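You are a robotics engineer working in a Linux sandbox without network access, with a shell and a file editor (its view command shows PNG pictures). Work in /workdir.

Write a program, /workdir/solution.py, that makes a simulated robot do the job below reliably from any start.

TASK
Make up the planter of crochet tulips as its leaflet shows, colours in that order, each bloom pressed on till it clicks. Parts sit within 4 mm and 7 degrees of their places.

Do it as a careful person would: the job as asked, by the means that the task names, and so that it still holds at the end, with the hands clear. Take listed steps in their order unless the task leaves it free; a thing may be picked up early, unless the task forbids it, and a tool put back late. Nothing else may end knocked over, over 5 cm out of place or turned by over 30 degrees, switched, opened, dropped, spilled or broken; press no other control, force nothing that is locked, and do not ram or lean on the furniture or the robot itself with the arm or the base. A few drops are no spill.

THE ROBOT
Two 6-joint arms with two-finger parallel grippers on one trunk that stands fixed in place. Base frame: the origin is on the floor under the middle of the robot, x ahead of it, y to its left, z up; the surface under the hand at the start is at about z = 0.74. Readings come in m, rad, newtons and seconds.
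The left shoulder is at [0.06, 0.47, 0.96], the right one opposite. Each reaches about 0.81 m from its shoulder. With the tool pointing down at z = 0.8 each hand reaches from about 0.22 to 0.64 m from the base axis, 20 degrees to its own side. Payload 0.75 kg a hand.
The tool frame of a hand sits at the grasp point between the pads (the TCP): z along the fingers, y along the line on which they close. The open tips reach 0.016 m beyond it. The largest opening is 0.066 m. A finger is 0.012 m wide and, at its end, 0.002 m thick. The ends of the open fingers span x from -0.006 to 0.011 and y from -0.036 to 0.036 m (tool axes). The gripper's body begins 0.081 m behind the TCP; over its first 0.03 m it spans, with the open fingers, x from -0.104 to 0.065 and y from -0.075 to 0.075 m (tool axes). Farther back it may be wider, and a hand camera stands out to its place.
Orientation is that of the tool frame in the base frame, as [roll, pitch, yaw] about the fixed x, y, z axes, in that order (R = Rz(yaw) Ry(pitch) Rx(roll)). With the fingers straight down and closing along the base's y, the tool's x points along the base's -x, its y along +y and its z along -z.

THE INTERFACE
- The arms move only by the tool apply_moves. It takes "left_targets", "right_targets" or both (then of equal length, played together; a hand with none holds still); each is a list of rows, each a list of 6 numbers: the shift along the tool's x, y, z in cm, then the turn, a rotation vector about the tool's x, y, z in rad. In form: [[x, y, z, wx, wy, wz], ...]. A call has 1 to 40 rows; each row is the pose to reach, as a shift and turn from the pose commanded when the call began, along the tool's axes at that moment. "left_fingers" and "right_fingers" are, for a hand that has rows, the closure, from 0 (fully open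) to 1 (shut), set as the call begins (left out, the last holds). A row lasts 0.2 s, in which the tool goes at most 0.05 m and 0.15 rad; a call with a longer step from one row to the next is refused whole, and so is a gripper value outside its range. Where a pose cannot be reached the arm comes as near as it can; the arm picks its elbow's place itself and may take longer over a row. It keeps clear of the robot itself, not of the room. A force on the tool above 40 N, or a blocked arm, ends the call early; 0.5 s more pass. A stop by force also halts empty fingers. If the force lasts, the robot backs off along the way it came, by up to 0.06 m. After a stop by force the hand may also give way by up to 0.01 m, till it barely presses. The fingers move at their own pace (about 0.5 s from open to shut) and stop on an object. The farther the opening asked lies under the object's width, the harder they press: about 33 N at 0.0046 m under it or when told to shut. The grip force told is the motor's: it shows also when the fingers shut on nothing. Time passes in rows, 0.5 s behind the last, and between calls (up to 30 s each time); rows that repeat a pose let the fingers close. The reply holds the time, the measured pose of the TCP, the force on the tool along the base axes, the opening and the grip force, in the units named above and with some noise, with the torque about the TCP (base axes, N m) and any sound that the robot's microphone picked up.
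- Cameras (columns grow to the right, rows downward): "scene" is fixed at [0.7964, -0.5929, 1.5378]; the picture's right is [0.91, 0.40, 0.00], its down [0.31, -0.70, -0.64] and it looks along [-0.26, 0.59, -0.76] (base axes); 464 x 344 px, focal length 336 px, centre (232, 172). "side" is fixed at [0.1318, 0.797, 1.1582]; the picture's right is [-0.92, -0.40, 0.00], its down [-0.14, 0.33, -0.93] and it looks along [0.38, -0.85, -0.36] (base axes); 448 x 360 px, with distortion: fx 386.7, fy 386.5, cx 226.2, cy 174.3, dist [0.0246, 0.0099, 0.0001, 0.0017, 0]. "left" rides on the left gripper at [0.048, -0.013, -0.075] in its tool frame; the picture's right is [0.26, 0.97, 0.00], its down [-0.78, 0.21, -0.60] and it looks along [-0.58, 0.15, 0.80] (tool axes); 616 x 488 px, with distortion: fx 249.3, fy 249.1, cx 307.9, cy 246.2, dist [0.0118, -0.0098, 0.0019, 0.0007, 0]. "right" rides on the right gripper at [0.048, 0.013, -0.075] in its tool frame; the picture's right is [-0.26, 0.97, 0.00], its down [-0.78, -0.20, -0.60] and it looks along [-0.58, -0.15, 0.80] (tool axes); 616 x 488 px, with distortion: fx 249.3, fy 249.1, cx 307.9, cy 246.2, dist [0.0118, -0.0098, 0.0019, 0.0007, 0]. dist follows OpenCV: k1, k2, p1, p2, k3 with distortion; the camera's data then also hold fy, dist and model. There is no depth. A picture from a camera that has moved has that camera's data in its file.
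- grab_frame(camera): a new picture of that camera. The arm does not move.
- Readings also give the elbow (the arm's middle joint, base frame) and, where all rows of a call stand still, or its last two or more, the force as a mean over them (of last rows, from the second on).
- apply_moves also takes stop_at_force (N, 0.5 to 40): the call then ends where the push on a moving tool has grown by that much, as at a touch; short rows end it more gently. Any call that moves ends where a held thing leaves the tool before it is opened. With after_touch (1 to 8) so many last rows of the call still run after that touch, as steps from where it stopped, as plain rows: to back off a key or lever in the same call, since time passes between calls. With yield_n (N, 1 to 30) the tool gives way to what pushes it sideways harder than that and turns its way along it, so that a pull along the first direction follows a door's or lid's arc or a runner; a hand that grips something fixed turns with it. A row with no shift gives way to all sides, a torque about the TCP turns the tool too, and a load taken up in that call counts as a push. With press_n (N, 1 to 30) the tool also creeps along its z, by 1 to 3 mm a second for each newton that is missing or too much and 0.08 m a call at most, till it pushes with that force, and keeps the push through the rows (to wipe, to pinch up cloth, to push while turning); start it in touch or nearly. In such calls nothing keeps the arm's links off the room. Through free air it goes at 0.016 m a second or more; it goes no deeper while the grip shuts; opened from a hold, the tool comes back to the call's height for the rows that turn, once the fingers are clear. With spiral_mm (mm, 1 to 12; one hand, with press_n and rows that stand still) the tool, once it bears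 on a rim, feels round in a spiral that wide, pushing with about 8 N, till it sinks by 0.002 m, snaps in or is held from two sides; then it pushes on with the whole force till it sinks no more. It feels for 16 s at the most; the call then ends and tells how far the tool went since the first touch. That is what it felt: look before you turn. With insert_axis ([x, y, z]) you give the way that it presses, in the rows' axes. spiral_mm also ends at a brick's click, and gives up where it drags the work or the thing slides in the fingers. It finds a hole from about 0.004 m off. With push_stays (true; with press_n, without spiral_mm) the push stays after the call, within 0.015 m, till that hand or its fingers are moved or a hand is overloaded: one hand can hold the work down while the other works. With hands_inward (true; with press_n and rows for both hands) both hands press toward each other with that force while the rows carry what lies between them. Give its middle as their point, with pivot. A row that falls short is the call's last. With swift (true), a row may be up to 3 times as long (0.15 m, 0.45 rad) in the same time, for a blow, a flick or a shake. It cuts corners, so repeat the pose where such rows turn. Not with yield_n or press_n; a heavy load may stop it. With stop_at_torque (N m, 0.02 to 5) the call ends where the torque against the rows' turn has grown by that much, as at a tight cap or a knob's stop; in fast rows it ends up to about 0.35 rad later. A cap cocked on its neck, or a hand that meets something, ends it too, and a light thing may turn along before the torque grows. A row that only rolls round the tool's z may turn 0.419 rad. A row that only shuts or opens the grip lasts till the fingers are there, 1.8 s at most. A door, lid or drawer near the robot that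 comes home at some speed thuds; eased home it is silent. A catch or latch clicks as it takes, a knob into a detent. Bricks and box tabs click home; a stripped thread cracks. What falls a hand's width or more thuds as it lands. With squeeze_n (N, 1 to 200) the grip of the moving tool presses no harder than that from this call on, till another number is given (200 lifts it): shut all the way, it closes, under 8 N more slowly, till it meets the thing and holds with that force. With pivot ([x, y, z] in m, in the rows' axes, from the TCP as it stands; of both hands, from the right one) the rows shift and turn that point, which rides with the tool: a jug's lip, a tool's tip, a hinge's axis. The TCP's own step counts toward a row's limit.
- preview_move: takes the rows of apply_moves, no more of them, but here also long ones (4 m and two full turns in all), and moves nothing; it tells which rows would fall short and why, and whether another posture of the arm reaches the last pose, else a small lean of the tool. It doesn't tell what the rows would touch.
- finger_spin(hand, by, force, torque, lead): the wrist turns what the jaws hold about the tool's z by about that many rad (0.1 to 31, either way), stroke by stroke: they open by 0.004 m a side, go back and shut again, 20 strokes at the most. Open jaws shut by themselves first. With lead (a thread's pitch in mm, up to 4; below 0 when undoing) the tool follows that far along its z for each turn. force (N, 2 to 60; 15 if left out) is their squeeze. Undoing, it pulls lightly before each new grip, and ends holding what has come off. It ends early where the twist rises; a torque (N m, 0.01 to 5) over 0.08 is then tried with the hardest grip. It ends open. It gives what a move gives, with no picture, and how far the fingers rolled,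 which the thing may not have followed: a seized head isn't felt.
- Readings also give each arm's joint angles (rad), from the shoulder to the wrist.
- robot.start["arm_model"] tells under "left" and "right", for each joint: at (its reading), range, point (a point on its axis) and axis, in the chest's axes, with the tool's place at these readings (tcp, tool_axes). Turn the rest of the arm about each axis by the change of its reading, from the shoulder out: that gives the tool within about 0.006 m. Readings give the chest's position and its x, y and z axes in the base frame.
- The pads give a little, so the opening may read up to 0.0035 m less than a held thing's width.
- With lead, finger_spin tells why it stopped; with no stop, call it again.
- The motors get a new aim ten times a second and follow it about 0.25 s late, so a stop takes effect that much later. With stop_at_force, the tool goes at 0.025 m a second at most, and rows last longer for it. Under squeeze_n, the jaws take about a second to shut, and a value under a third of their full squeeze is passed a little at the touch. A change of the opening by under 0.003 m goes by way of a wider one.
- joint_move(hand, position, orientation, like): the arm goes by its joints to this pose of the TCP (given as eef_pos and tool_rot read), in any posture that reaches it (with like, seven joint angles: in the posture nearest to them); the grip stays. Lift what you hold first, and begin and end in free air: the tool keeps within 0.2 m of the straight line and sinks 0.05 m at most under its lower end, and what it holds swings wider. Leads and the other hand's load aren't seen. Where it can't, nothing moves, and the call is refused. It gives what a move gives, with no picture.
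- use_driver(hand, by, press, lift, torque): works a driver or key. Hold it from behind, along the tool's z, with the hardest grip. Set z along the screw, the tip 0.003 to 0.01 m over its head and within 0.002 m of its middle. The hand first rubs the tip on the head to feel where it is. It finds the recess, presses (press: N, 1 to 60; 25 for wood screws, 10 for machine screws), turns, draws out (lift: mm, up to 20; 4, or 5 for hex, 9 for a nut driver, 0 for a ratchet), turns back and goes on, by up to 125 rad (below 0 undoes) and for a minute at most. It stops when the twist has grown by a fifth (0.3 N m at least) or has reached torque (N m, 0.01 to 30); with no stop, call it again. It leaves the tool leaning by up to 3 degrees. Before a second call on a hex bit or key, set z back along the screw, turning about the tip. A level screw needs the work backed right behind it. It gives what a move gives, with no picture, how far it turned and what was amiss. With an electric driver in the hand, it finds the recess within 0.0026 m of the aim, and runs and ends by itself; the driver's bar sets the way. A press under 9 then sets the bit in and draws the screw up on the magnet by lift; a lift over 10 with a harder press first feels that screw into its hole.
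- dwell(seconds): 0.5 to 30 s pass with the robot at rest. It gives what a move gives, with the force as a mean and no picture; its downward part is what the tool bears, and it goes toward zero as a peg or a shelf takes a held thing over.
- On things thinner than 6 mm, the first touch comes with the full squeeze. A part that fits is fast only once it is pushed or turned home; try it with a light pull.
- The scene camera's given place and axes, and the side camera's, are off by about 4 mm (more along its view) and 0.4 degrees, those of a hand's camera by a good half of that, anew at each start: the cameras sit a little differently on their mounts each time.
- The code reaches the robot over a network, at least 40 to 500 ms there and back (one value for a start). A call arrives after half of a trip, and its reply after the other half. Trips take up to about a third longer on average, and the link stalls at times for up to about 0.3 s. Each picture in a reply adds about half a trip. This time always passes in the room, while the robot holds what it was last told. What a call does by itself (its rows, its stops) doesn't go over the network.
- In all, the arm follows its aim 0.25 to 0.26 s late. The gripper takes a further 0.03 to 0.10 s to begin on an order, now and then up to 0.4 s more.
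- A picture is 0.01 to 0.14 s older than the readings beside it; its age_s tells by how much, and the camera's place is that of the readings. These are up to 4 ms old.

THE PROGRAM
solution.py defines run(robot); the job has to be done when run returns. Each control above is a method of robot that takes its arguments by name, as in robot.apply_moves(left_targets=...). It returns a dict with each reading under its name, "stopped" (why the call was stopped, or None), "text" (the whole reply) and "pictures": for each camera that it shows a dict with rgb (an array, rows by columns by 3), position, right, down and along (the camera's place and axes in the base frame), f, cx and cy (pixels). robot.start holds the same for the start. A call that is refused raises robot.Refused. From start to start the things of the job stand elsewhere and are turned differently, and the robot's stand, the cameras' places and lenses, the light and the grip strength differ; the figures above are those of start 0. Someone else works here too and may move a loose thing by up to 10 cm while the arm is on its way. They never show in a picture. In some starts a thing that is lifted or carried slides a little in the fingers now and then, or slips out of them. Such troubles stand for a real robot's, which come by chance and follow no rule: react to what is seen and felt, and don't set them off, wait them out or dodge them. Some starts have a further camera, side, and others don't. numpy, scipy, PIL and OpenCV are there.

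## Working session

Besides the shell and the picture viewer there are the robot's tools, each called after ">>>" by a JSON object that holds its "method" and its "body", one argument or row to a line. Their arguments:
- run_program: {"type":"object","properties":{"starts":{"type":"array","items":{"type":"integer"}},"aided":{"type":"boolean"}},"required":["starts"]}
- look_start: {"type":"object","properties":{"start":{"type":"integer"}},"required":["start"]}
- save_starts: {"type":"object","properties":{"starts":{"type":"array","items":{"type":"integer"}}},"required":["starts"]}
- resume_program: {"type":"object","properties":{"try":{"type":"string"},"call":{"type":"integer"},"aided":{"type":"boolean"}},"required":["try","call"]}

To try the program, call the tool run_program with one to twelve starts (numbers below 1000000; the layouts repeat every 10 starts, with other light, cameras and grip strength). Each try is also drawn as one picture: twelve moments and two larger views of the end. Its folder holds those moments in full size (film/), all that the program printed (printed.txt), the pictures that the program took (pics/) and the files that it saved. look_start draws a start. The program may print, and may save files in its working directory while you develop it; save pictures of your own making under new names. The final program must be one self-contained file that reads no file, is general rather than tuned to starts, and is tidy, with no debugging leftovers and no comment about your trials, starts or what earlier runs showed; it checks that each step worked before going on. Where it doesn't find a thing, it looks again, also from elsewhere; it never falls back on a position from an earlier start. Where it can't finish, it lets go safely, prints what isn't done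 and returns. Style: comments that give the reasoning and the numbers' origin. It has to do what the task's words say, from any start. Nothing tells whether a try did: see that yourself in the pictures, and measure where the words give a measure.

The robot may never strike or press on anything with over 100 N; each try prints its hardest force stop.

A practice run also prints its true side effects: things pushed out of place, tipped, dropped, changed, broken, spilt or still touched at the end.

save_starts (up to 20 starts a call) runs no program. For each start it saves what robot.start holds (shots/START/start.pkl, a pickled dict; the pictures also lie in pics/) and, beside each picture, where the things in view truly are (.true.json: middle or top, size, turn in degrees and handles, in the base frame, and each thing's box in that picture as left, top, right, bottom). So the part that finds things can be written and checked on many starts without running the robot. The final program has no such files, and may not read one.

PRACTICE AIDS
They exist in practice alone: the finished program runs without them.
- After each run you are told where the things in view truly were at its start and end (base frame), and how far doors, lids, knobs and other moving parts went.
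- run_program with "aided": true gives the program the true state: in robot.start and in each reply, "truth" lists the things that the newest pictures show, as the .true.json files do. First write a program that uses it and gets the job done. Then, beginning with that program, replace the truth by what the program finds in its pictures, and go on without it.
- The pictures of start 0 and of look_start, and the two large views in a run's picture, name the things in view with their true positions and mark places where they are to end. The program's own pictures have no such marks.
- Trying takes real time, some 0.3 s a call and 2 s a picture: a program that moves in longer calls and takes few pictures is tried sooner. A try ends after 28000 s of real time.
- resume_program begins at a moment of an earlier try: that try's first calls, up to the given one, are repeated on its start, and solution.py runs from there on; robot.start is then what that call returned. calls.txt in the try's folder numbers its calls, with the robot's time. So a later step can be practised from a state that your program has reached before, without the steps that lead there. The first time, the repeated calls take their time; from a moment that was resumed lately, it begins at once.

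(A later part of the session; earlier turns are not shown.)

View /workdir/v/a.png

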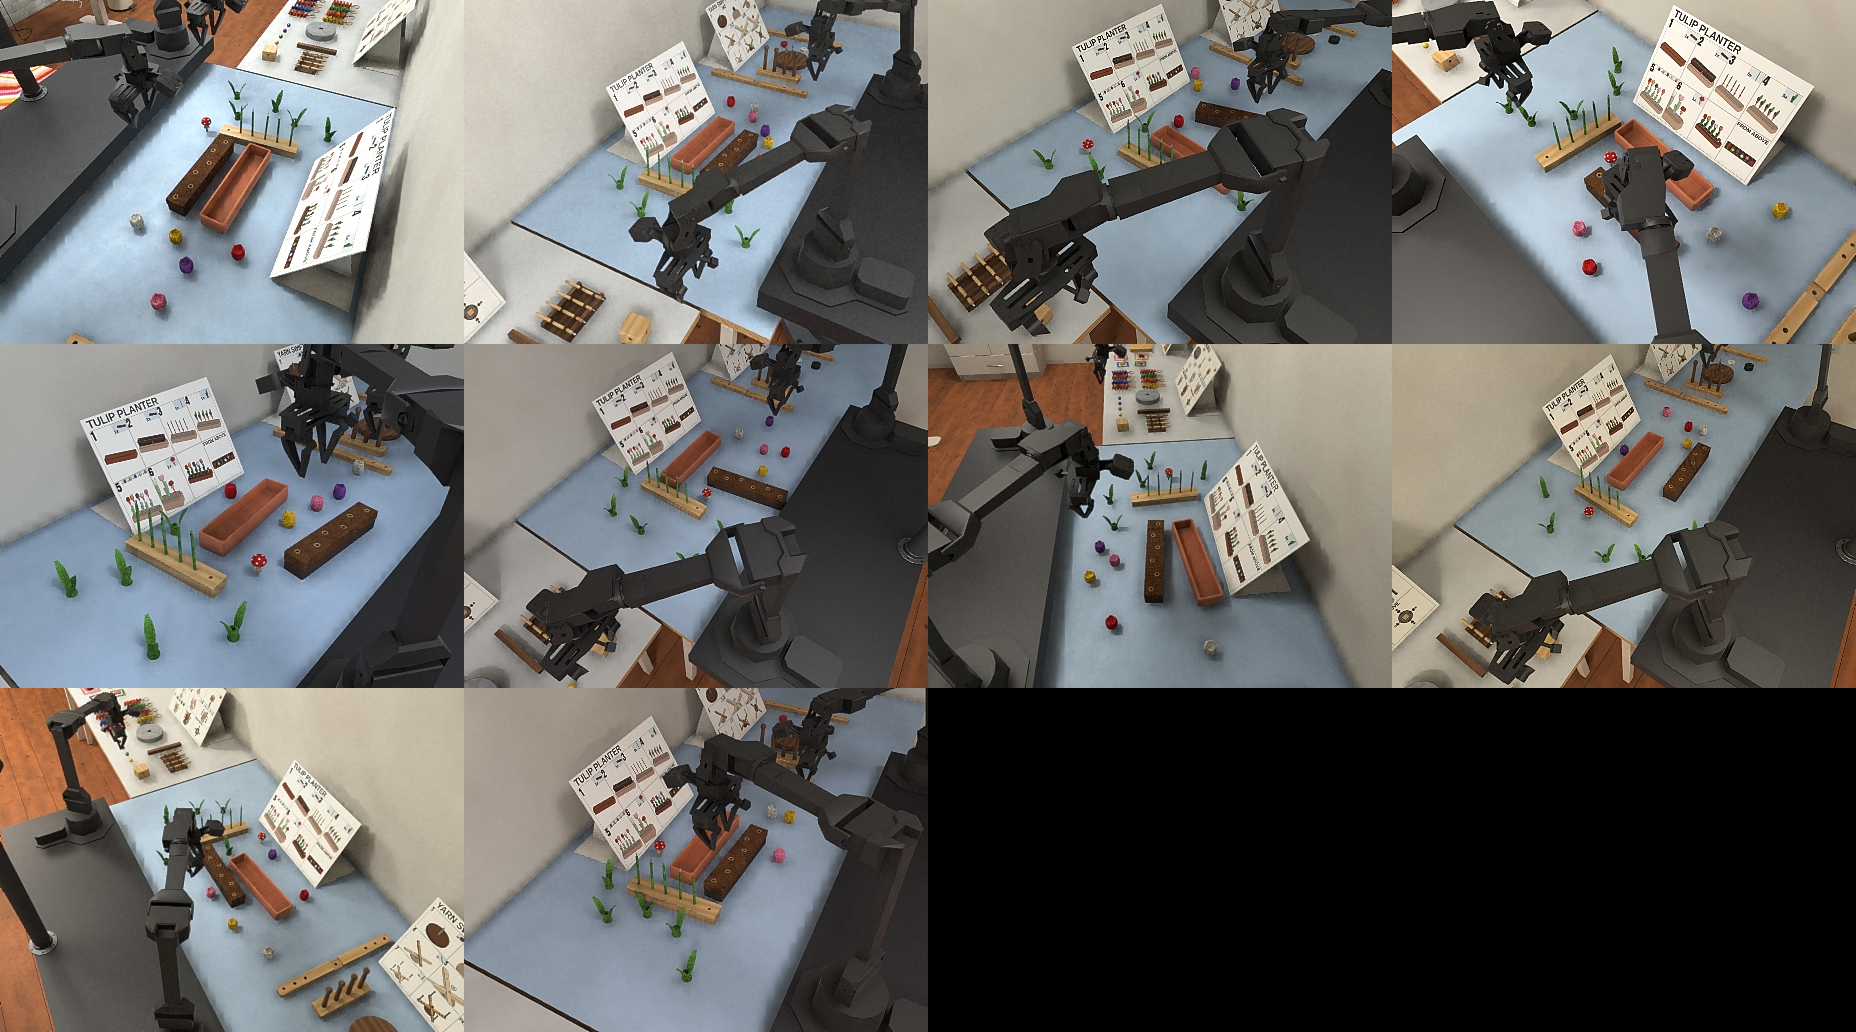

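View /workdir/v/s0_right.png

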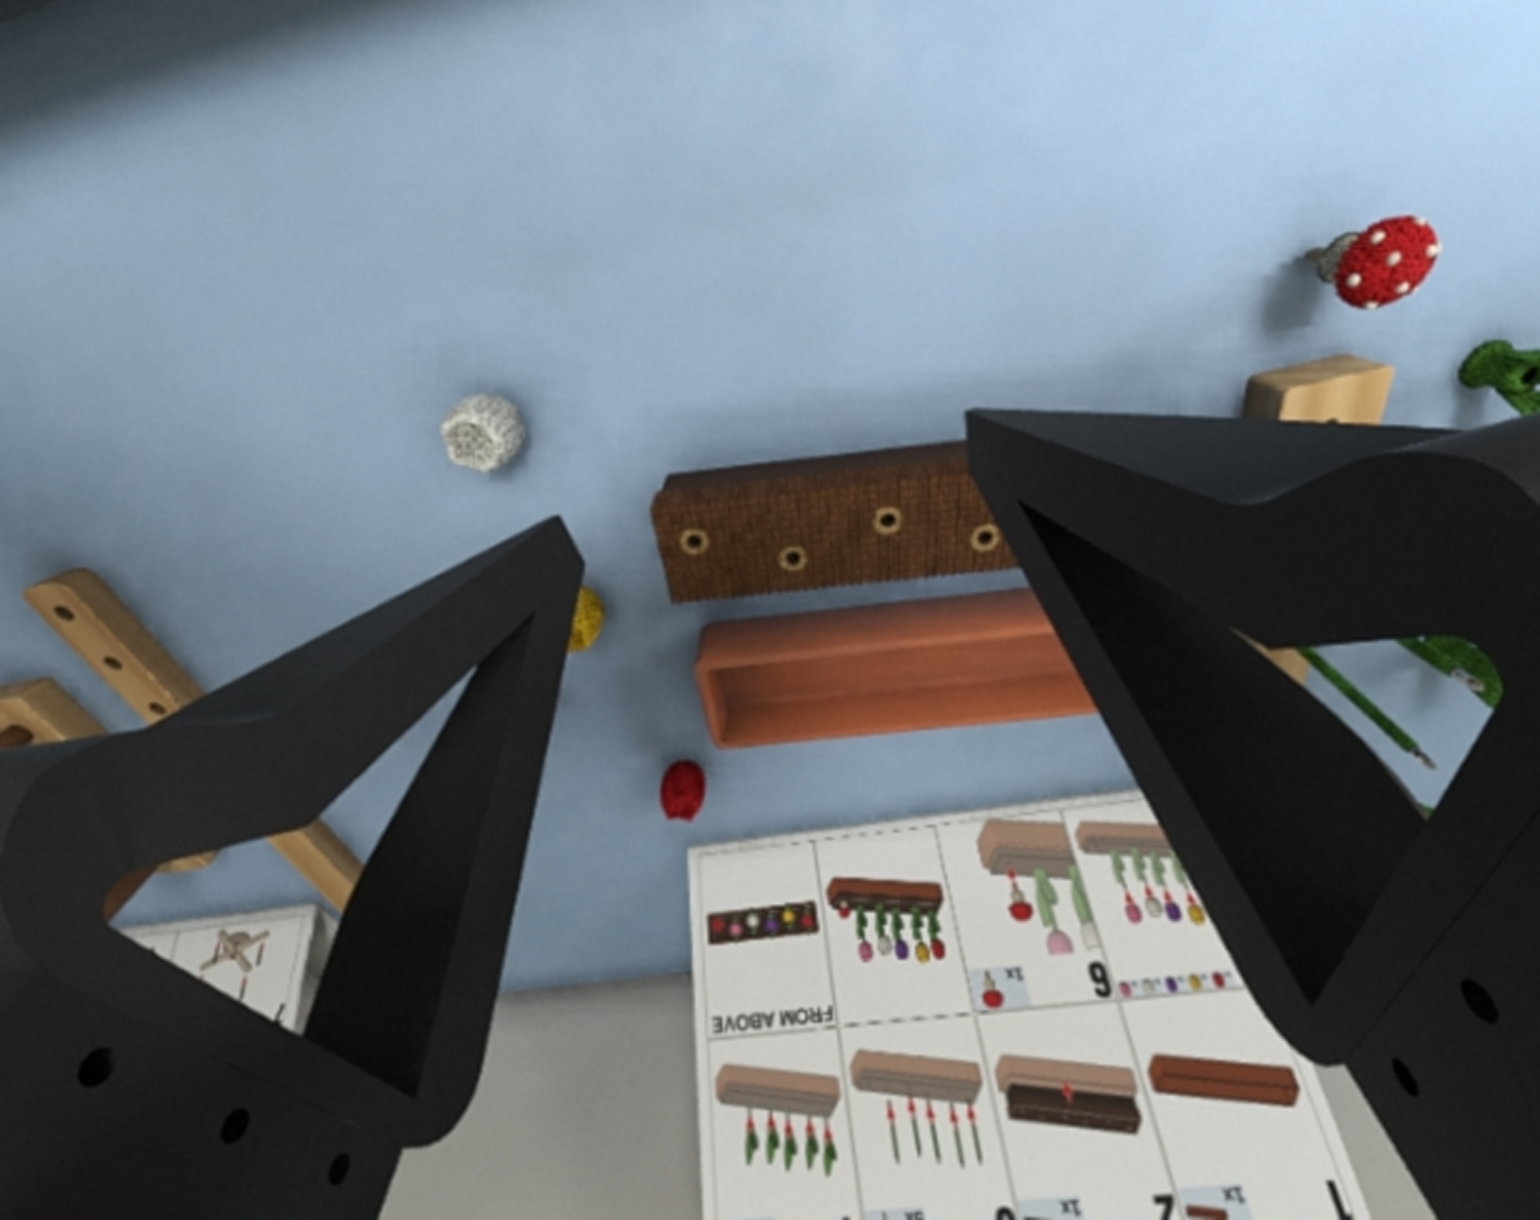

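View /workdir/v/s0_side.png

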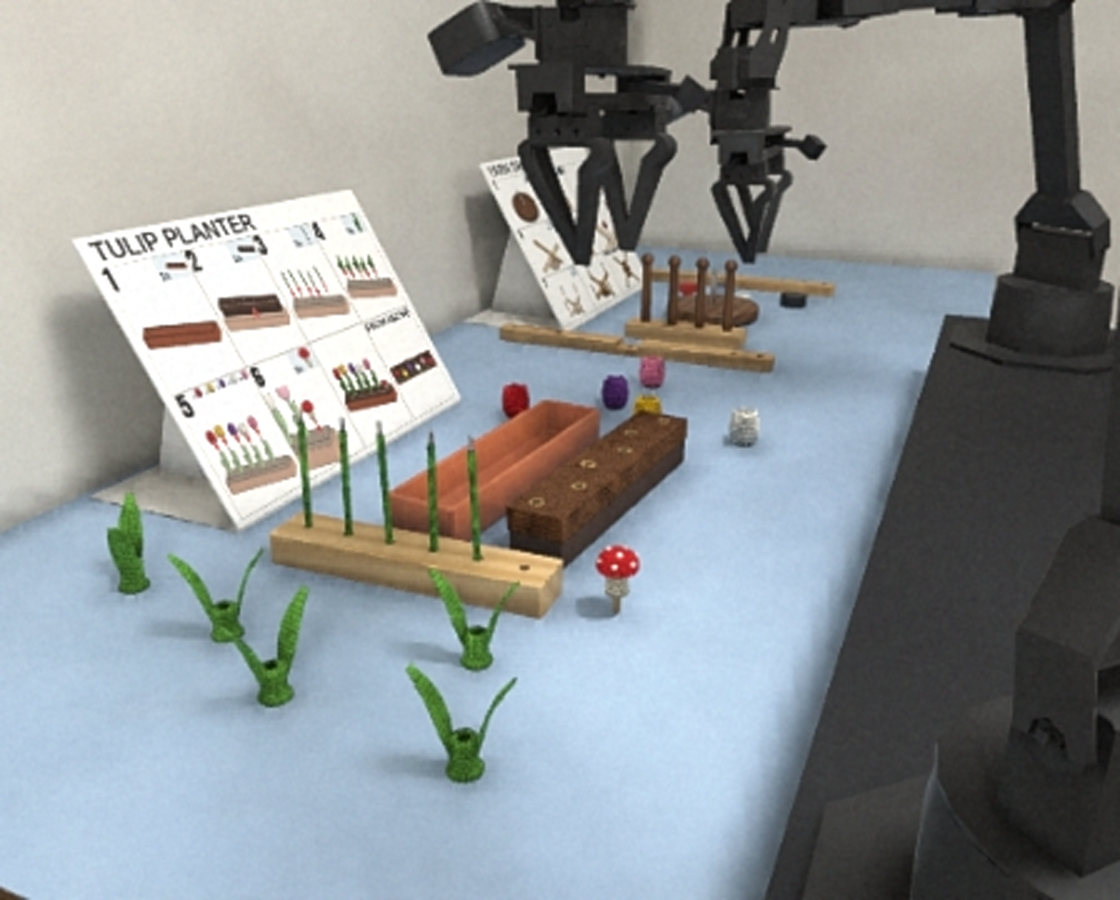

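```bash
cd /workdir; cat > tools_truth.py <<'E'
import json,glob,pickle
def truth(i):
    out={}
    for f in glob.glob(f'/workdir/shots/{i}/pics/*.true.json'):
        for t in json.load(open(f))['things']:
            out[(t['name'],tuple(t['centre']))]=t
    return [out[k] for k in sorted(out)]
if __name__=='__main__':
    for i in range(12):
        d=pickle.load(open(f'shots/{i}/start.pkl','rb'))
        print('---',i,'L',d['left_eef_pos'],d['left_tool_rot'],'R',d['right_eef_pos'],d['right_tool_rot'],'chest',d['chest position'],list(d['pictures']), 'scene',d['pictures']['scene']['position'], d['arm_model']['left']['point'][1])
        for t in truth(i): print('  ',t['name'],t['centre'],t['size'],t['yaw'],t['tilt'],{k:v for k,v in t.items() if k not in('name','centre','size','yaw','tilt','box')})
E
python3 tools_truth.py
```

```text
--- 0 L [0.357, 0.2173, 1.0559] [3.129, -0.014, 3.138] R [0.3378, -0.0987, 1.0017] [-3.124, -0.014, -3.136] chest [0.0001, -0.0001, 0.9601] ['scene', 'right', 'left', 'side'] scene [ 0.7964 -0.5929  1.5378] [0.06, 0.47, 0.0]
   clay planter [0.561, -0.029, 0.763] [0.309, 0.077, 0.046] -94.0 0 {'foot_top_z': [0.74, 0.786]}
   crochet toadstool [0.364, 0.159, 0.769] [0.034, 0.034, 0.059] 75.0 0 {'foot_top_z': [0.74, 0.799]}
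   leaf pair [0.385, 0.372, 0.776] [0.024, 0.07, 0.072] 102.0 0 {'foot_top_z': [0.74, 0.812]}
   leaf pair [0.435, 0.265, 0.776] [0.024, 0.07, 0.072] -83.0 0 {'foot_top_z': [0.74, 0.812]}
   leaf pair [0.543, 0.359, 0.776] [0.024, 0.07, 0.072] -13.0 0 {'foot_top_z': [0.74, 0.812]}
   leaf pair [0.629, 0.311, 0.776] [0.024, 0.07, 0.072] 122.0 0 {'foot_top_z': [0.74, 0.812]}
   leaf pair [0.752, 0.285, 0.776] [0.024, 0.07, 0.072] -144.0 0 {'foot_top_z': [0.74, 0.812]}
   soil pad [0.449, -0.032, 0.766] [0.29, 0.058, 0.052] -95.0 0 {'foot_top_z': [0.74, 0.792]}
   tulip bloom [0.481, -0.249, 0.76] [0.034, 0.034, 0.04] 111.0 0 {'foot_top_z': [0.74, 0.78]}
   tulip bloom [0.545, -0.308, 0.76] [0.034, 0.034, 0.04] 111.0 0 {'foot_top_z': [0.74, 0.78]}
   tulip bloom [0.646, -0.225, 0.76] [0.034, 0.034, 0.04] 17.0 0 {'foot_top_z': [0.74, 0.78]}
   tulip stem [0.484, 0.173, 0.814] [0.007, 0.007, 0.135] -87.0 2 {'foot_top_z': [0.746, 0.881]}
   tulip stem [0.524, 0.174, 0.814] [0.007, 0.007, 0.135] -87.0 2 {'foot_top_z': [0.746, 0.881]}
   tulip stem [0.57, 0.175, 0.814] [0.007, 0.007, 0.135] -87.0 2 {'foot_top_z': [0.746, 0.881]}
   tulip stem [0.608, 0.178, 0.814] [0.007, 0.007, 0.135] -87.0 2 {'foot_top_z': [0.746, 0.881]}
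   tulip stem [0.651, 0.177, 0.814] [0.007, 0.007, 0.135] -87.0 2 {'foot_top_z': [0.746, 0.881]}
--- 1 L [0.2781, 0.7579, 0.9727] [-3.121, -0.017, -3.138] R [0.282, -0.0618, 1.0692] [-3.126, -0.011, -3.133] chest [-0.0, 0.0001, 0.9602] ['scene', 'right', 'left', 'side'] scene [-0.0167  1.2552  1.7385] [0.06, 0.47, 0.0]
   clay planter [0.601, 0.064, 0.763] [0.309, 0.077, 0.046] 85.0 0 {'foot_top_z': [0.74, 0.786]}
   crochet toadstool [0.385, 0.078, 0.769] [0.034, 0.034, 0.059] 136.0 0 {'foot_top_z': [0.74, 0.799]}
   leaf pair [0.288, 0.41, 0.776] [0.024, 0.07, 0.072] -72.0 0 {'foot_top_z': [0.74, 0.812]}
   leaf pair [0.39, 0.31, 0.776] [0.024, 0.07, 0.072] 175.0 0 {'foot_top_z': [0.74, 0.812]}
   leaf pair [0.451, 0.423, 0.776] [0.024, 0.07, 0.072] -60.0 0 {'foot_top_z': [0.74, 0.812]}
   leaf pair [0.615, 0.446, 0.776] [0.024, 0.07, 0.072] -19.0 0 {'foot_top_z': [0.74, 0.812]}
   leaf pair [0.744, 0.375, 0.776] [0.024, 0.07, 0.072] -23.0 0 {'foot_top_z': [0.74, 0.812]}
   soil pad [0.485, 0.097, 0.766] [0.29, 0.058, 0.052] -96.0 0 {'foot_top_z': [0.74, 0.792]}
   tulip bloom [0.406, -0.049, 0.76] [0.034, 0.034, 0.04] 102.0 0 {'foot_top_z': [0.74, 0.78]}
   tulip bloom [0.444, -0.116, 0.76] [0.034, 0.034, 0.04] -36.0 0 {'foot_top_z': [0.74, 0.78]}
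   tulip bloom [0.642, -0.243, 0.76] [0.034, 0.034, 0.04] -20.0 0 {'foot_top_z': [0.74, 0.78]}
   tulip stem [0.51, 0.31, 0.814] [0.007, 0.007, 0.135] -90.0 2 {'foot_top_z': [0.746, 0.881]}
   tulip stem [0.549, 0.309, 0.814] [0.007, 0.007, 0.135] -90.0 2 {'foot_top_z': [0.746, 0.881]}
   tulip stem [0.595, 0.307, 0.814] [0.007, 0.007, 0.135] -90.0 2 {'foot_top_z': [0.746, 0.881]}
   tulip stem [0.633, 0.308, 0.814] [0.007, 0.007, 0.135] -90.0 2 {'foot_top_z': [0.746, 0.881]}
   tulip stem [0.677, 0.305, 0.814] [0.007, 0.007, 0.135] -90.0 2 {'foot_top_z': [0.746, 0.881]}
--- 2 L [0.2443, 0.7816, 1.013] [-3.119, -0.014, -3.138] R [0.3507, -0.0088, 0.9567] [-3.121, -0.014, -3.135] chest [0.0, 0.0001, 0.9599] ['scene', 'right', 'left', 'side'] scene [-0.0383  0.8735  1.5858] [0.06, 0.47, 0.0]
   clay planter [0.444, 0.168, 0.763] [0.309, 0.077, 0.046] 176.0 0 {'foot_top_z': [0.74, 0.786]}
   crochet toadstool [0.712, 0.357, 0.769] [0.034, 0.034, 0.059] 106.0 0 {'foot_top_z': [0.74, 0.799]}
   leaf pair [0.233, 0.22, 0.776] [0.024, 0.07, 0.072] -113.0 0 {'foot_top_z': [0.74, 0.812]}
   leaf pair [0.483, 0.363, 0.776] [0.024, 0.07, 0.072] 136.0 0 {'foot_top_z': [0.74, 0.812]}
   leaf pair [0.614, 0.403, 0.776] [0.024, 0.07, 0.072] -87.0 0 {'foot_top_z': [0.74, 0.812]}
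   leaf pair [0.663, 0.153, 0.776] [0.024, 0.07, 0.072] -31.0 0 {'foot_top_z': [0.74, 0.812]}
   leaf pair [0.764, 0.476, 0.776] [0.024, 0.07, 0.072] 132.0 0 {'foot_top_z': [0.74, 0.812]}
   soil pad [0.441, -0.073, 0.766] [0.29, 0.058, 0.052] 21.0 0 {'foot_top_z': [0.74, 0.792]}
   tulip bloom [0.576, -0.259, 0.76] [0.034, 0.034, 0.04] 87.0 0 {'foot_top_z': [0.74, 0.78]}
   tulip bloom [0.592, 0.06, 0.76] [0.034, 0.034, 0.04] 83.0 0 {'foot_top_z': [0.74, 0.78]}
   tulip bloom [0.677, -0.156, 0.76] [0.034, 0.034, 0.04] -151.0 0 {'foot_top_z': [0.74, 0.78]}
   tulip stem [0.45, 0.268, 0.814] [0.007, 0.007, 0.135] -87.0 2 {'foot_top_z': [0.746, 0.881]}
   tulip stem [0.489, 0.269, 0.814] [0.007, 0.007, 0.135] -87.0 2 {'foot_top_z': [0.746, 0.881]}
   tulip stem [0.535, 0.269, 0.814] [0.007, 0.007, 0.135] -87.0 2 {'foot_top_z': [0.746, 0.881]}
   tulip stem [0.573, 0.273, 0.814] [0.007, 0.007, 0.135] -87.0 2 {'foot_top_z': [0.746, 0.881]}
   tulip stem [0.617, 0.272, 0.814] [0.007, 0.007, 0.135] -87.0 2 {'foot_top_z': [0.746, 0.881]}
--- 3 L [0.3711, 0.3776, 1.0195] [3.137, -0.017, 3.138] R [0.3507, -0.0163, 0.9845] [-3.121, -0.014, -3.131] chest [-0.0, -0.0002, 0.9601] ['scene', 'right', 'left', 'side'] scene [ 0.13   -0.2463  1.6745] [0.06, 0.47, 0.0]
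   clay planter [0.614, 0.125, 0.763] [0.309, 0.077, 0.046] -92.0 0 {'foot_top_z': [0.74, 0.786]}
   crochet toadstool [0.517, 0.222, 0.769] [0.034, 0.034, 0.059] -120.0 0 {'foot_top_z': [0.74, 0.799]}
   leaf pair [0.43, 0.582, 0.776] [0.024, 0.07, 0.072] -70.0 0 {'foot_top_z': [0.74, 0.812]}
   leaf pair [0.449, 0.494, 0.776] [0.024, 0.07, 0.072] -157.0 0 {'foot_top_z': [0.74, 0.812]}
   leaf pair [0.555, 0.427, 0.776] [0.024, 0.07, 0.072] -130.0 0 {'foot_top_z': [0.74, 0.812]}
   leaf pair [0.713, 0.41, 0.776] [0.024, 0.07, 0.072] 2.0 0 {'foot_top_z': [0.74, 0.812]}
   leaf pair [0.782, 0.479, 0.776] [0.024, 0.07, 0.072] 158.0 0 {'foot_top_z': [0.74, 0.812]}
   soil pad [0.444, 0.073, 0.766] [0.29, 0.058, 0.052] 88.0 0 {'foot_top_z': [0.74, 0.792]}
   tulip bloom [0.282, 0.041, 0.76] [0.034, 0.034, 0.04] 172.0 0 {'foot_top_z': [0.74, 0.78]}
   tulip bloom [0.49, -0.265, 0.76] [0.034, 0.034, 0.04] 145.0 0 {'foot_top_z': [0.74, 0.78]}
   tulip bloom [0.726, -0.18, 0.76] [0.034, 0.034, 0.04] 17.0 0 {'foot_top_z': [0.74, 0.78]}
   tulip stem [0.442, 0.348, 0.814] [0.007, 0.007, 0.135] -96.0 2 {'foot_top_z': [0.746, 0.881]}
   tulip stem [0.481, 0.343, 0.814] [0.007, 0.007, 0.135] -96.0 2 {'foot_top_z': [0.746, 0.881]}
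   tulip stem [0.527, 0.337, 0.814] [0.007, 0.007, 0.135] -96.0 2 {'foot_top_z': [0.746, 0.881]}
   tulip stem [0.565, 0.334, 0.814] [0.007, 0.007, 0.135] -96.0 2 {'foot_top_z': [0.746, 0.881]}
   tulip stem [0.608, 0.327, 0.814] [0.007, 0.007, 0.135] -96.0 2 {'foot_top_z': [0.746, 0.881]}
--- 4 L [0.3263, 0.2622, 1.0611] [3.129, -0.016, 3.14] R [0.3455, -0.0668, 1.0067] [-3.122, -0.014, -3.135] chest [0.0, -0.0001, 0.96] ['scene', 'right', 'left', 'side'] scene [0.0094 0.8457 1.4104] [0.06, 0.47, 0.0]
   clay planter [0.573, 0.125, 0.763] [0.309, 0.077, 0.046] -84.0 0 {'foot_top_z': [0.74, 0.786]}
   crochet toadstool [0.423, 0.267, 0.769] [0.034, 0.034, 0.059] 83.0 0 {'foot_top_z': [0.74, 0.799]}
   leaf pair [0.354, 0.431, 0.776] [0.024, 0.07, 0.072] 179.0 0 {'foot_top_z': [0.74, 0.812]}
   leaf pair [0.438, 0.557, 0.776] [0.024, 0.07, 0.072] -121.0 0 {'foot_top_z': [0.74, 0.812]}
   leaf pair [0.625, 0.471, 0.776] [0.024, 0.07, 0.072] 77.0 0 {'foot_top_z': [0.74, 0.812]}
   leaf pair [0.675, 0.281, 0.776] [0.024, 0.07, 0.072] 137.0 0 {'foot_top_z': [0.74, 0.812]}
   leaf pair [0.685, 0.569, 0.776] [0.024, 0.07, 0.072] -90.0 0 {'foot_top_z': [0.74, 0.812]}
   soil pad [0.354, 0.069, 0.766] [0.29, 0.058, 0.052] -96.0 0 {'foot_top_z': [0.74, 0.792]}
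   tulip bloom [0.449, -0.131, 0.76] [0.034, 0.034, 0.04] -20.0 0 {'foot_top_z': [0.74, 0.78]}
   tulip bloom [0.478, 0.072, 0.76] [0.034, 0.034, 0.04] 116.0 0 {'foot_top_z': [0.74, 0.78]}
   tulip bloom [0.678, 0.067, 0.76] [0.034, 0.034, 0.04] -35.0 0 {'foot_top_z': [0.74, 0.78]}
   tulip stem [0.52, 0.367, 0.814] [0.007, 0.007, 0.135] -85.0 2 {'foot_top_z': [0.746, 0.881]}
   tulip stem [0.559, 0.369, 0.814] [0.007, 0.007, 0.135] -85.0 2 {'foot_top_z': [0.746, 0.881]}
   tulip stem [0.605, 0.372, 0.814] [0.007, 0.007, 0.135] -85.0 2 {'foot_top_z': [0.746, 0.881]}
   tulip stem [0.643, 0.376, 0.814] [0.007, 0.007, 0.135] -85.0 2 {'foot_top_z': [0.746, 0.881]}
   tulip stem [0.687, 0.377, 0.814] [0.007, 0.007, 0.135] -85.0 2 {'foot_top_z': [0.746, 0.881]}
--- 5 L [0.3125, 0.7281, 0.983] [-3.122, -0.019, -3.14] R [0.3287, -0.1306, 1.046] [-3.128, -0.012, -3.138] chest [-0.0, 0.0002, 0.96] ['scene', 'right', 'left', 'side'] scene [0.0485 0.765  1.6759] [0.06, 0.47, 0.0]
   clay planter [0.59, -0.024, 0.763] [0.309, 0.077, 0.046] 88.0 0 {'foot_top_z': [0.74, 0.786]}
   crochet toadstool [0.438, 0.11, 0.769] [0.034, 0.034, 0.059] 42.0 0 {'foot_top_z': [0.74, 0.799]}
   leaf pair [0.304, 0.205, 0.776] [0.024, 0.07, 0.072] -84.0 0 {'foot_top_z': [0.74, 0.812]}
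   leaf pair [0.345, 0.363, 0.776] [0.024, 0.07, 0.072] -59.0 0 {'foot_top_z': [0.74, 0.812]}
   leaf pair [0.547, 0.349, 0.776] [0.024, 0.07, 0.072] 93.0 0 {'foot_top_z': [0.74, 0.812]}
   leaf pair [0.676, 0.345, 0.776] [0.024, 0.07, 0.072] 12.0 0 {'foot_top_z': [0.74, 0.812]}
   leaf pair [0.734, 0.218, 0.776] [0.024, 0.07, 0.072] 3.0 0 {'foot_top_z': [0.74, 0.812]}
   soil pad [0.339, -0.002, 0.766] [0.29, 0.058, 0.052] 9.0 0 {'foot_top_z': [0.74, 0.792]}
   tulip bloom [0.301, -0.261, 0.76] [0.034, 0.034, 0.04] 16.0 0 {'foot_top_z': [0.74, 0.78]}
   tulip bloom [0.329, -0.117, 0.76] [0.034, 0.034, 0.04] 115.0 0 {'foot_top_z': [0.74, 0.78]}
   tulip bloom [0.441, -0.404, 0.76] [0.034, 0.034, 0.04] 166.0 0 {'foot_top_z': [0.74, 0.78]}
   tulip stem [0.478, 0.177, 0.814] [0.007, 0.007, 0.135] -90.0 2 {'foot_top_z': [0.746, 0.881]}
   tulip stem [0.517, 0.176, 0.814] [0.007, 0.007, 0.135] -90.0 2 {'foot_top_z': [0.746, 0.881]}
   tulip stem [0.563, 0.174, 0.814] [0.007, 0.007, 0.135] -90.0 2 {'foot_top_z': [0.746, 0.881]}
   tulip stem [0.601, 0.176, 0.814] [0.007, 0.007, 0.135] -90.0 2 {'foot_top_z': [0.746, 0.881]}
   tulip stem [0.645, 0.173, 0.814] [0.007, 0.007, 0.135] -90.0 2 {'foot_top_z': [0.746, 0.881]}
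--- 6 L [0.3308, 0.7093, 0.9907] [-3.124, -0.021, -3.138] R [0.3208, -0.1487, 1.0633] [-3.126, -0.013, -3.14] chest [-0.0, -0.0001, 0.9599] ['scene', 'right', 'left', 'side'] scene [ 0.4385 -0.6873  1.6012] [0.06, 0.47, 0.0]
   clay planter [0.615, -0.139, 0.763] [0.309, 0.077, 0.046] -83.0 0 {'foot_top_z': [0.74, 0.786]}
   crochet toadstool [0.582, 0.278, 0.769] [0.034, 0.034, 0.059] -56.0 0 {'foot_top_z': [0.74, 0.799]}
   leaf pair [0.337, 0.167, 0.776] [0.024, 0.07, 0.072] -29.0 0 {'foot_top_z': [0.74, 0.812]}
   leaf pair [0.354, 0.034, 0.776] [0.024, 0.07, 0.072] 88.0 0 {'foot_top_z': [0.74, 0.812]}
   leaf pair [0.47, 0.248, 0.776] [0.024, 0.07, 0.072] 45.0 0 {'foot_top_z': [0.74, 0.812]}
   leaf pair [0.511, 0.362, 0.776] [0.024, 0.07, 0.072] 134.0 0 {'foot_top_z': [0.74, 0.812]}
   leaf pair [0.728, 0.273, 0.776] [0.024, 0.07, 0.072] 161.0 0 {'foot_top_z': [0.74, 0.812]}
   soil pad [0.486, -0.126, 0.766] [0.29, 0.058, 0.052] -97.0 0 {'foot_top_z': [0.74, 0.792]}
   tulip bloom [0.278, -0.172, 0.76] [0.034, 0.034, 0.04] -99.0 0 {'foot_top_z': [0.74, 0.78]}
   tulip bloom [0.306, -0.059, 0.76] [0.034, 0.034, 0.04] 17.0 0 {'foot_top_z': [0.74, 0.78]}
   tulip bloom [0.344, -0.325, 0.76] [0.034, 0.034, 0.04] -48.0 0 {'foot_top_z': [0.74, 0.78]}
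   tulip stem [0.489, 0.164, 0.814] [0.007, 0.007, 0.135] -87.0 2 {'foot_top_z': [0.746, 0.881]}
   tulip stem [0.528, 0.164, 0.814] [0.007, 0.007, 0.135] -87.0 2 {'foot_top_z': [0.746, 0.881]}
   tulip stem [0.574, 0.165, 0.814] [0.007, 0.007, 0.135] -87.0 2 {'foot_top_z': [0.746, 0.881]}
   tulip stem [0.612, 0.168, 0.814] [0.007, 0.007, 0.135] -87.0 2 {'foot_top_z': [0.746, 0.881]}
   tulip stem [0.655, 0.168, 0.814] [0.007, 0.007, 0.135] -87.0 2 {'foot_top_z': [0.746, 0.881]}
--- 7 L [0.3087, 0.7326, 0.9928] [-3.123, -0.019, -3.138] R [0.499, -0.4721, 0.9946] [3.14, -0.021, 3.141] chest [-0.0001, 0.0001, 0.96] ['scene', 'right', 'left', 'side'] scene [0.0718 0.7803 1.6797] [0.06, 0.47, 0.0]
   clay planter [0.566, -0.049, 0.763] [0.309, 0.077, 0.046] -90.0 0 {'foot_top_z': [0.74, 0.786]}
   crochet toadstool [0.557, 0.272, 0.769] [0.034, 0.034, 0.059] 133.0 0 {'foot_top_z': [0.74, 0.799]}
   leaf pair [0.209, 0.154, 0.776] [0.024, 0.07, 0.072] -130.0 0 {'foot_top_z': [0.74, 0.812]}
   leaf pair [0.315, 0.316, 0.776] [0.024, 0.07, 0.072] 87.0 0 {'foot_top_z': [0.74, 0.812]}
   leaf pair [0.417, 0.376, 0.776] [0.024, 0.07, 0.072] -30.0 0 {'foot_top_z': [0.74, 0.812]}
   leaf pair [0.641, 0.388, 0.776] [0.024, 0.07, 0.072] -10.0 0 {'foot_top_z': [0.74, 0.812]}
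   leaf pair [0.758, 0.277, 0.776] [0.024, 0.07, 0.072] 51.0 0 {'foot_top_z': [0.74, 0.812]}
   soil pad [0.37, -0.101, 0.766] [0.29, 0.058, 0.052] 90.0 0 {'foot_top_z': [0.74, 0.792]}
   tulip bloom [0.443, -0.244, 0.76] [0.034, 0.034, 0.04] -79.0 0 {'foot_top_z': [0.74, 0.78]}
   tulip bloom [0.488, -0.346, 0.76] [0.034, 0.034, 0.04] -44.0 0 {'foot_top_z': [0.74, 0.78]}
   tulip bloom [0.639, -0.07, 0.76] [0.034, 0.034, 0.04] 5.0 0 {'foot_top_z': [0.74, 0.78]}
   tulip stem [0.484, 0.203, 0.814] [0.007, 0.007, 0.135] -95.0 2 {'foot_top_z': [0.746, 0.881]}
   tulip stem [0.523, 0.198, 0.814] [0.007, 0.007, 0.135] -95.0 2 {'foot_top_z': [0.746, 0.881]}
   tulip stem [0.569, 0.193, 0.814] [0.007, 0.007, 0.135] -95.0 2 {'foot_top_z': [0.746, 0.881]}
   tulip stem [0.607, 0.192, 0.814] [0.007, 0.007, 0.135] -95.0 2 {'foot_top_z': [0.746, 0.881]}
   tulip stem [0.65, 0.185, 0.814] [0.007, 0.007, 0.135] -95.0 2 {'foot_top_z': [0.746, 0.881]}
--- 8 L [0.3086, 0.7322, 0.9851] [-3.122, -0.019, -3.138] R [0.2645, -0.118, 1.0784] [-3.126, -0.01, -3.138] chest [0.0001, -0.0001, 0.96] ['scene', 'right', 'left', 'side'] scene [-0.0527 -0.9907  2.1294] [0.06, 0.47, 0.0]
   clay planter [0.552, -0.06, 0.763] [0.309, 0.077, 0.046] 96.0 0 {'foot_top_z': [0.74, 0.786]}
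   crochet toadstool [0.676, 0.141, 0.769] [0.034, 0.034, 0.059] -6.0 0 {'foot_top_z': [0.74, 0.799]}
   leaf pair [0.292, 0.219, 0.776] [0.024, 0.07, 0.072] 61.0 0 {'foot_top_z': [0.74, 0.812]}
   leaf pair [0.382, 0.434, 0.776] [0.024, 0.07, 0.072] 154.0 0 {'foot_top_z': [0.74, 0.812]}
   leaf pair [0.522, 0.429, 0.776] [0.024, 0.07, 0.072] 74.0 0 {'foot_top_z': [0.74, 0.812]}
   leaf pair [0.532, 0.152, 0.776] [0.024, 0.07, 0.072] 177.0 0 {'foot_top_z': [0.74, 0.812]}
   leaf pair [0.623, 0.383, 0.776] [0.024, 0.07, 0.072] -104.0 0 {'foot_top_z': [0.74, 0.812]}
   soil pad [0.445, 0.05, 0.766] [0.29, 0.058, 0.052] -90.0 0 {'foot_top_z': [0.74, 0.792]}
   tulip bloom [0.384, -0.167, 0.76] [0.034, 0.034, 0.04] -82.0 0 {'foot_top_z': [0.74, 0.78]}
   tulip bloom [0.674, -0.175, 0.76] [0.034, 0.034, 0.04] 35.0 0 {'foot_top_z': [0.74, 0.78]}
   tulip bloom [0.674, 0.052, 0.76] [0.034, 0.034, 0.04] -55.0 0 {'foot_top_z': [0.74, 0.78]}
   tulip stem [0.471, 0.261, 0.814] [0.007, 0.007, 0.135] -94.0 2 {'foot_top_z': [0.746, 0.881]}
   tulip stem [0.51, 0.258, 0.814] [0.007, 0.007, 0.135] -94.0 2 {'foot_top_z': [0.746, 0.881]}
   tulip stem [0.556, 0.253, 0.814] [0.007, 0.007, 0.135] -94.0 2 {'foot_top_z': [0.746, 0.881]}
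   tulip stem [0.594, 0.252, 0.814] [0.007, 0.007, 0.135] -94.0 2 {'foot_top_z': [0.746, 0.881]}
   tulip stem [0.637, 0.246, 0.814] [0.007, 0.007, 0.135] -94.0 2 {'foot_top_z': [0.746, 0.881]}
--- 9 L [0.4067, 0.3485, 1.0647] [3.136, -0.019, 3.14] R [0.3401, -0.0919, 0.9815] [-3.124, -0.012, -3.138] chest [0.0, 0.0002, 0.9601] ['scene', 'right', 'left', 'side'] scene [0.0964 1.0392 1.6917] [0.06, 0.47, 0.0]
   clay planter [0.565, 0.077, 0.763] [0.309, 0.077, 0.046] -91.0 0 {'foot_top_z': [0.74, 0.786]}
   crochet toadstool [0.673, 0.166, 0.769] [0.034, 0.034, 0.059] -114.0 0 {'foot_top_z': [0.74, 0.799]}
   leaf pair [0.404, 0.498, 0.776] [0.024, 0.07, 0.072] 170.0 0 {'foot_top_z': [0.74, 0.812]}
   leaf pair [0.489, 0.397, 0.776] [0.024, 0.07, 0.072] -10.0 0 {'foot_top_z': [0.74, 0.812]}
   leaf pair [0.587, 0.378, 0.776] [0.024, 0.07, 0.072] 84.0 0 {'foot_top_z': [0.74, 0.812]}
   leaf pair [0.671, 0.44, 0.776] [0.024, 0.07, 0.072] -90.0 0 {'foot_top_z': [0.74, 0.812]}
   leaf pair [0.736, 0.338, 0.776] [0.024, 0.07, 0.072] 22.0 0 {'foot_top_z': [0.74, 0.812]}
   soil pad [0.454, 0.103, 0.766] [0.29, 0.058, 0.052] -93.0 0 {'foot_top_z': [0.74, 0.792]}
   tulip bloom [0.391, -0.168, 0.76] [0.034, 0.034, 0.04] 75.0 0 {'foot_top_z': [0.74, 0.78]}
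   tulip bloom [0.63, -0.302, 0.76] [0.034, 0.034, 0.04] -135.0 0 {'foot_top_z': [0.74, 0.78]}
   tulip bloom [0.647, -0.024, 0.76] [0.034, 0.034, 0.04] 13.0 0 {'foot_top_z': [0.74, 0.78]}
   tulip stem [0.485, 0.309, 0.814] [0.007, 0.007, 0.135] -88.0 2 {'foot_top_z': [0.746, 0.881]}
   tulip stem [0.524, 0.309, 0.814] [0.007, 0.007, 0.135] -88.0 2 {'foot_top_z': [0.746, 0.881]}
   tulip stem [0.57, 0.31, 0.814] [0.007, 0.007, 0.135] -88.0 2 {'foot_top_z': [0.746, 0.881]}
   tulip stem [0.608, 0.313, 0.814] [0.007, 0.007, 0.135] -88.0 2 {'foot_top_z': [0.746, 0.881]}
   tulip stem [0.652, 0.312, 0.814] [0.007, 0.007, 0.135] -88.0 2 {'foot_top_z': [0.746, 0.881]}
--- 10 L [0.3088, 0.7346, 1.0503] [-3.123, -0.019, -3.14] R [0.2805, -0.0675, 1.0659] [-3.124, -0.011, -3.135] chest [-0.0002, 0.0001, 0.96] ['scene', 'right', 'left', 'side'] scene [0.1552 0.854  1.6685] [0.06, 0.47, 0.0]
   clay planter [0.561, -0.029, 0.763] [0.309, 0.077, 0.046] -94.0 0 {'foot_top_z': [0.74, 0.786]}
   crochet toadstool [0.364, 0.159, 0.769] [0.034, 0.034, 0.059] 75.0 0 {'foot_top_z': [0.74, 0.799]}
   leaf pair [0.385, 0.372, 0.776] [0.024, 0.07, 0.072] 102.0 0 {'foot_top_z': [0.74, 0.812]}
   leaf pair [0.435, 0.265, 0.776] [0.024, 0.07, 0.072] -83.0 0 {'foot_top_z': [0.74, 0.812]}
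   leaf pair [0.543, 0.359, 0.776] [0.024, 0.07, 0.072] -13.0 0 {'foot_top_z': [0.74, 0.812]}
   leaf pair [0.629, 0.311, 0.776] [0.024, 0.07, 0.072] 122.0 0 {'foot_top_z': [0.74, 0.812]}
   leaf pair [0.752, 0.285, 0.776] [0.024, 0.07, 0.072] -144.0 0 {'foot_top_z': [0.74, 0.812]}
   soil pad [0.449, -0.032, 0.766] [0.29, 0.058, 0.052] -95.0 0 {'foot_top_z': [0.74, 0.792]}
   tulip bloom [0.481, -0.249, 0.76] [0.034, 0.034, 0.04] 111.0 0 {'foot_top_z': [0.74, 0.78]}
   tulip bloom [0.545, -0.308, 0.76] [0.034, 0.034, 0.04] 111.0 0 {'foot_top_z': [0.74, 0.78]}
   tulip bloom [0.646, -0.225, 0.76] [0.034, 0.034, 0.04] 17.0 0 {'foot_top_z': [0.74, 0.78]}
   tulip stem [0.484, 0.173, 0.814] [0.007, 0.007, 0.135] -87.0 2 {'foot_top_z': [0.746, 0.881]}
   tulip stem [0.524, 0.174, 0.814] [0.007, 0.007, 0.135] -87.0 2 {'foot_top_z': [0.746, 0.881]}
   tulip stem [0.57, 0.175, 0.814] [0.007, 0.007, 0.135] -87.0 2 {'foot_top_z': [0.746, 0.881]}
   tulip stem [0.608, 0.178, 0.814] [0.007, 0.007, 0.135] -87.0 2 {'foot_top_z': [0.746, 0.881]}
   tulip stem [0.651, 0.177, 0.814] [0.007, 0.007, 0.135] -87.0 2 {'foot_top_z': [0.746, 0.881]}
--- 11 L [0.2791, 0.7595, 1.0816] [-3.124, -0.014, -3.138] R [0.3384, -0.0965, 0.9825] [-3.124, -0.012, -3.136] chest [-0.0003, 0.0, 0.96] ['scene', 'right', 'left', 'side'] scene [0.1963 0.8386 1.7298] [0.06, 0.47, 0.0]
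   clay planter [0.601, 0.064, 0.763] [0.309, 0.077, 0.046] 85.0 0 {'foot_top_z': [0.74, 0.786]}
   crochet toadstool [0.385, 0.078, 0.769] [0.034, 0.034, 0.059] 136.0 0 {'foot_top_z': [0.74, 0.799]}
   leaf pair [0.288, 0.41, 0.776] [0.024, 0.07, 0.072] -72.0 0 {'foot_top_z': [0.74, 0.812]}
   leaf pair [0.39, 0.31, 0.776] [0.024, 0.07, 0.072] 175.0 0 {'foot_top_z': [0.74, 0.812]}
   leaf pair [0.451, 0.423, 0.776] [0.024, 0.07, 0.072] -60.0 0 {'foot_top_z': [0.74, 0.812]}
   leaf pair [0.615, 0.446, 0.776] [0.024, 0.07, 0.072] -19.0 0 {'foot_top_z': [0.74, 0.812]}
   leaf pair [0.744, 0.375, 0.776] [0.024, 0.07, 0.072] -23.0 0 {'foot_top_z': [0.74, 0.812]}
   soil pad [0.485, 0.097, 0.766] [0.29, 0.058, 0.052] -96.0 0 {'foot_top_z': [0.74, 0.792]}
   tulip bloom [0.406, -0.049, 0.76] [0.034, 0.034, 0.04] 102.0 0 {'foot_top_z': [0.74, 0.78]}
   tulip bloom [0.444, -0.116, 0.76] [0.034, 0.034, 0.04] -36.0 0 {'foot_top_z': [0.74, 0.78]}
   tulip bloom [0.642, -0.243, 0.76] [0.034, 0.034, 0.04] -20.0 0 {'foot_top_z': [0.74, 0.78]}
   tulip stem [0.51, 0.31, 0.814] [0.007, 0.007, 0.135] -90.0 2 {'foot_top_z': [0.746, 0.881]}
   tulip stem [0.549, 0.309, 0.814] [0.007, 0.007, 0.135] -90.0 2 {'foot_top_z': [0.746, 0.881]}
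   tulip stem [0.595, 0.307, 0.814] [0.007, 0.007, 0.135] -90.0 2 {'foot_top_z': [0.746, 0.881]}
   tulip stem [0.633, 0.308, 0.814] [0.007, 0.007, 0.135] -90.0 2 {'foot_top_z': [0.746, 0.881]}
   tulip stem [0.677, 0.305, 0.814] [0.007, 0.007, 0.135] -90.0 2 {'foot_top_z': [0.746, 0.881]}
```

```bash
cd /workdir; python3 -c "
import cv2, numpy as np
for c in ['right','left']:
    ims=[cv2.imread(f'shots/{i}/pics/000_{c}.png') for i in range(1,10)]
    cv2.imwrite(f'v/a_{c}.png',np.vstack([np.hstack(ims[i*3:i*3+3]) for i in range(3)]))
"
```

```text
(no output)
```

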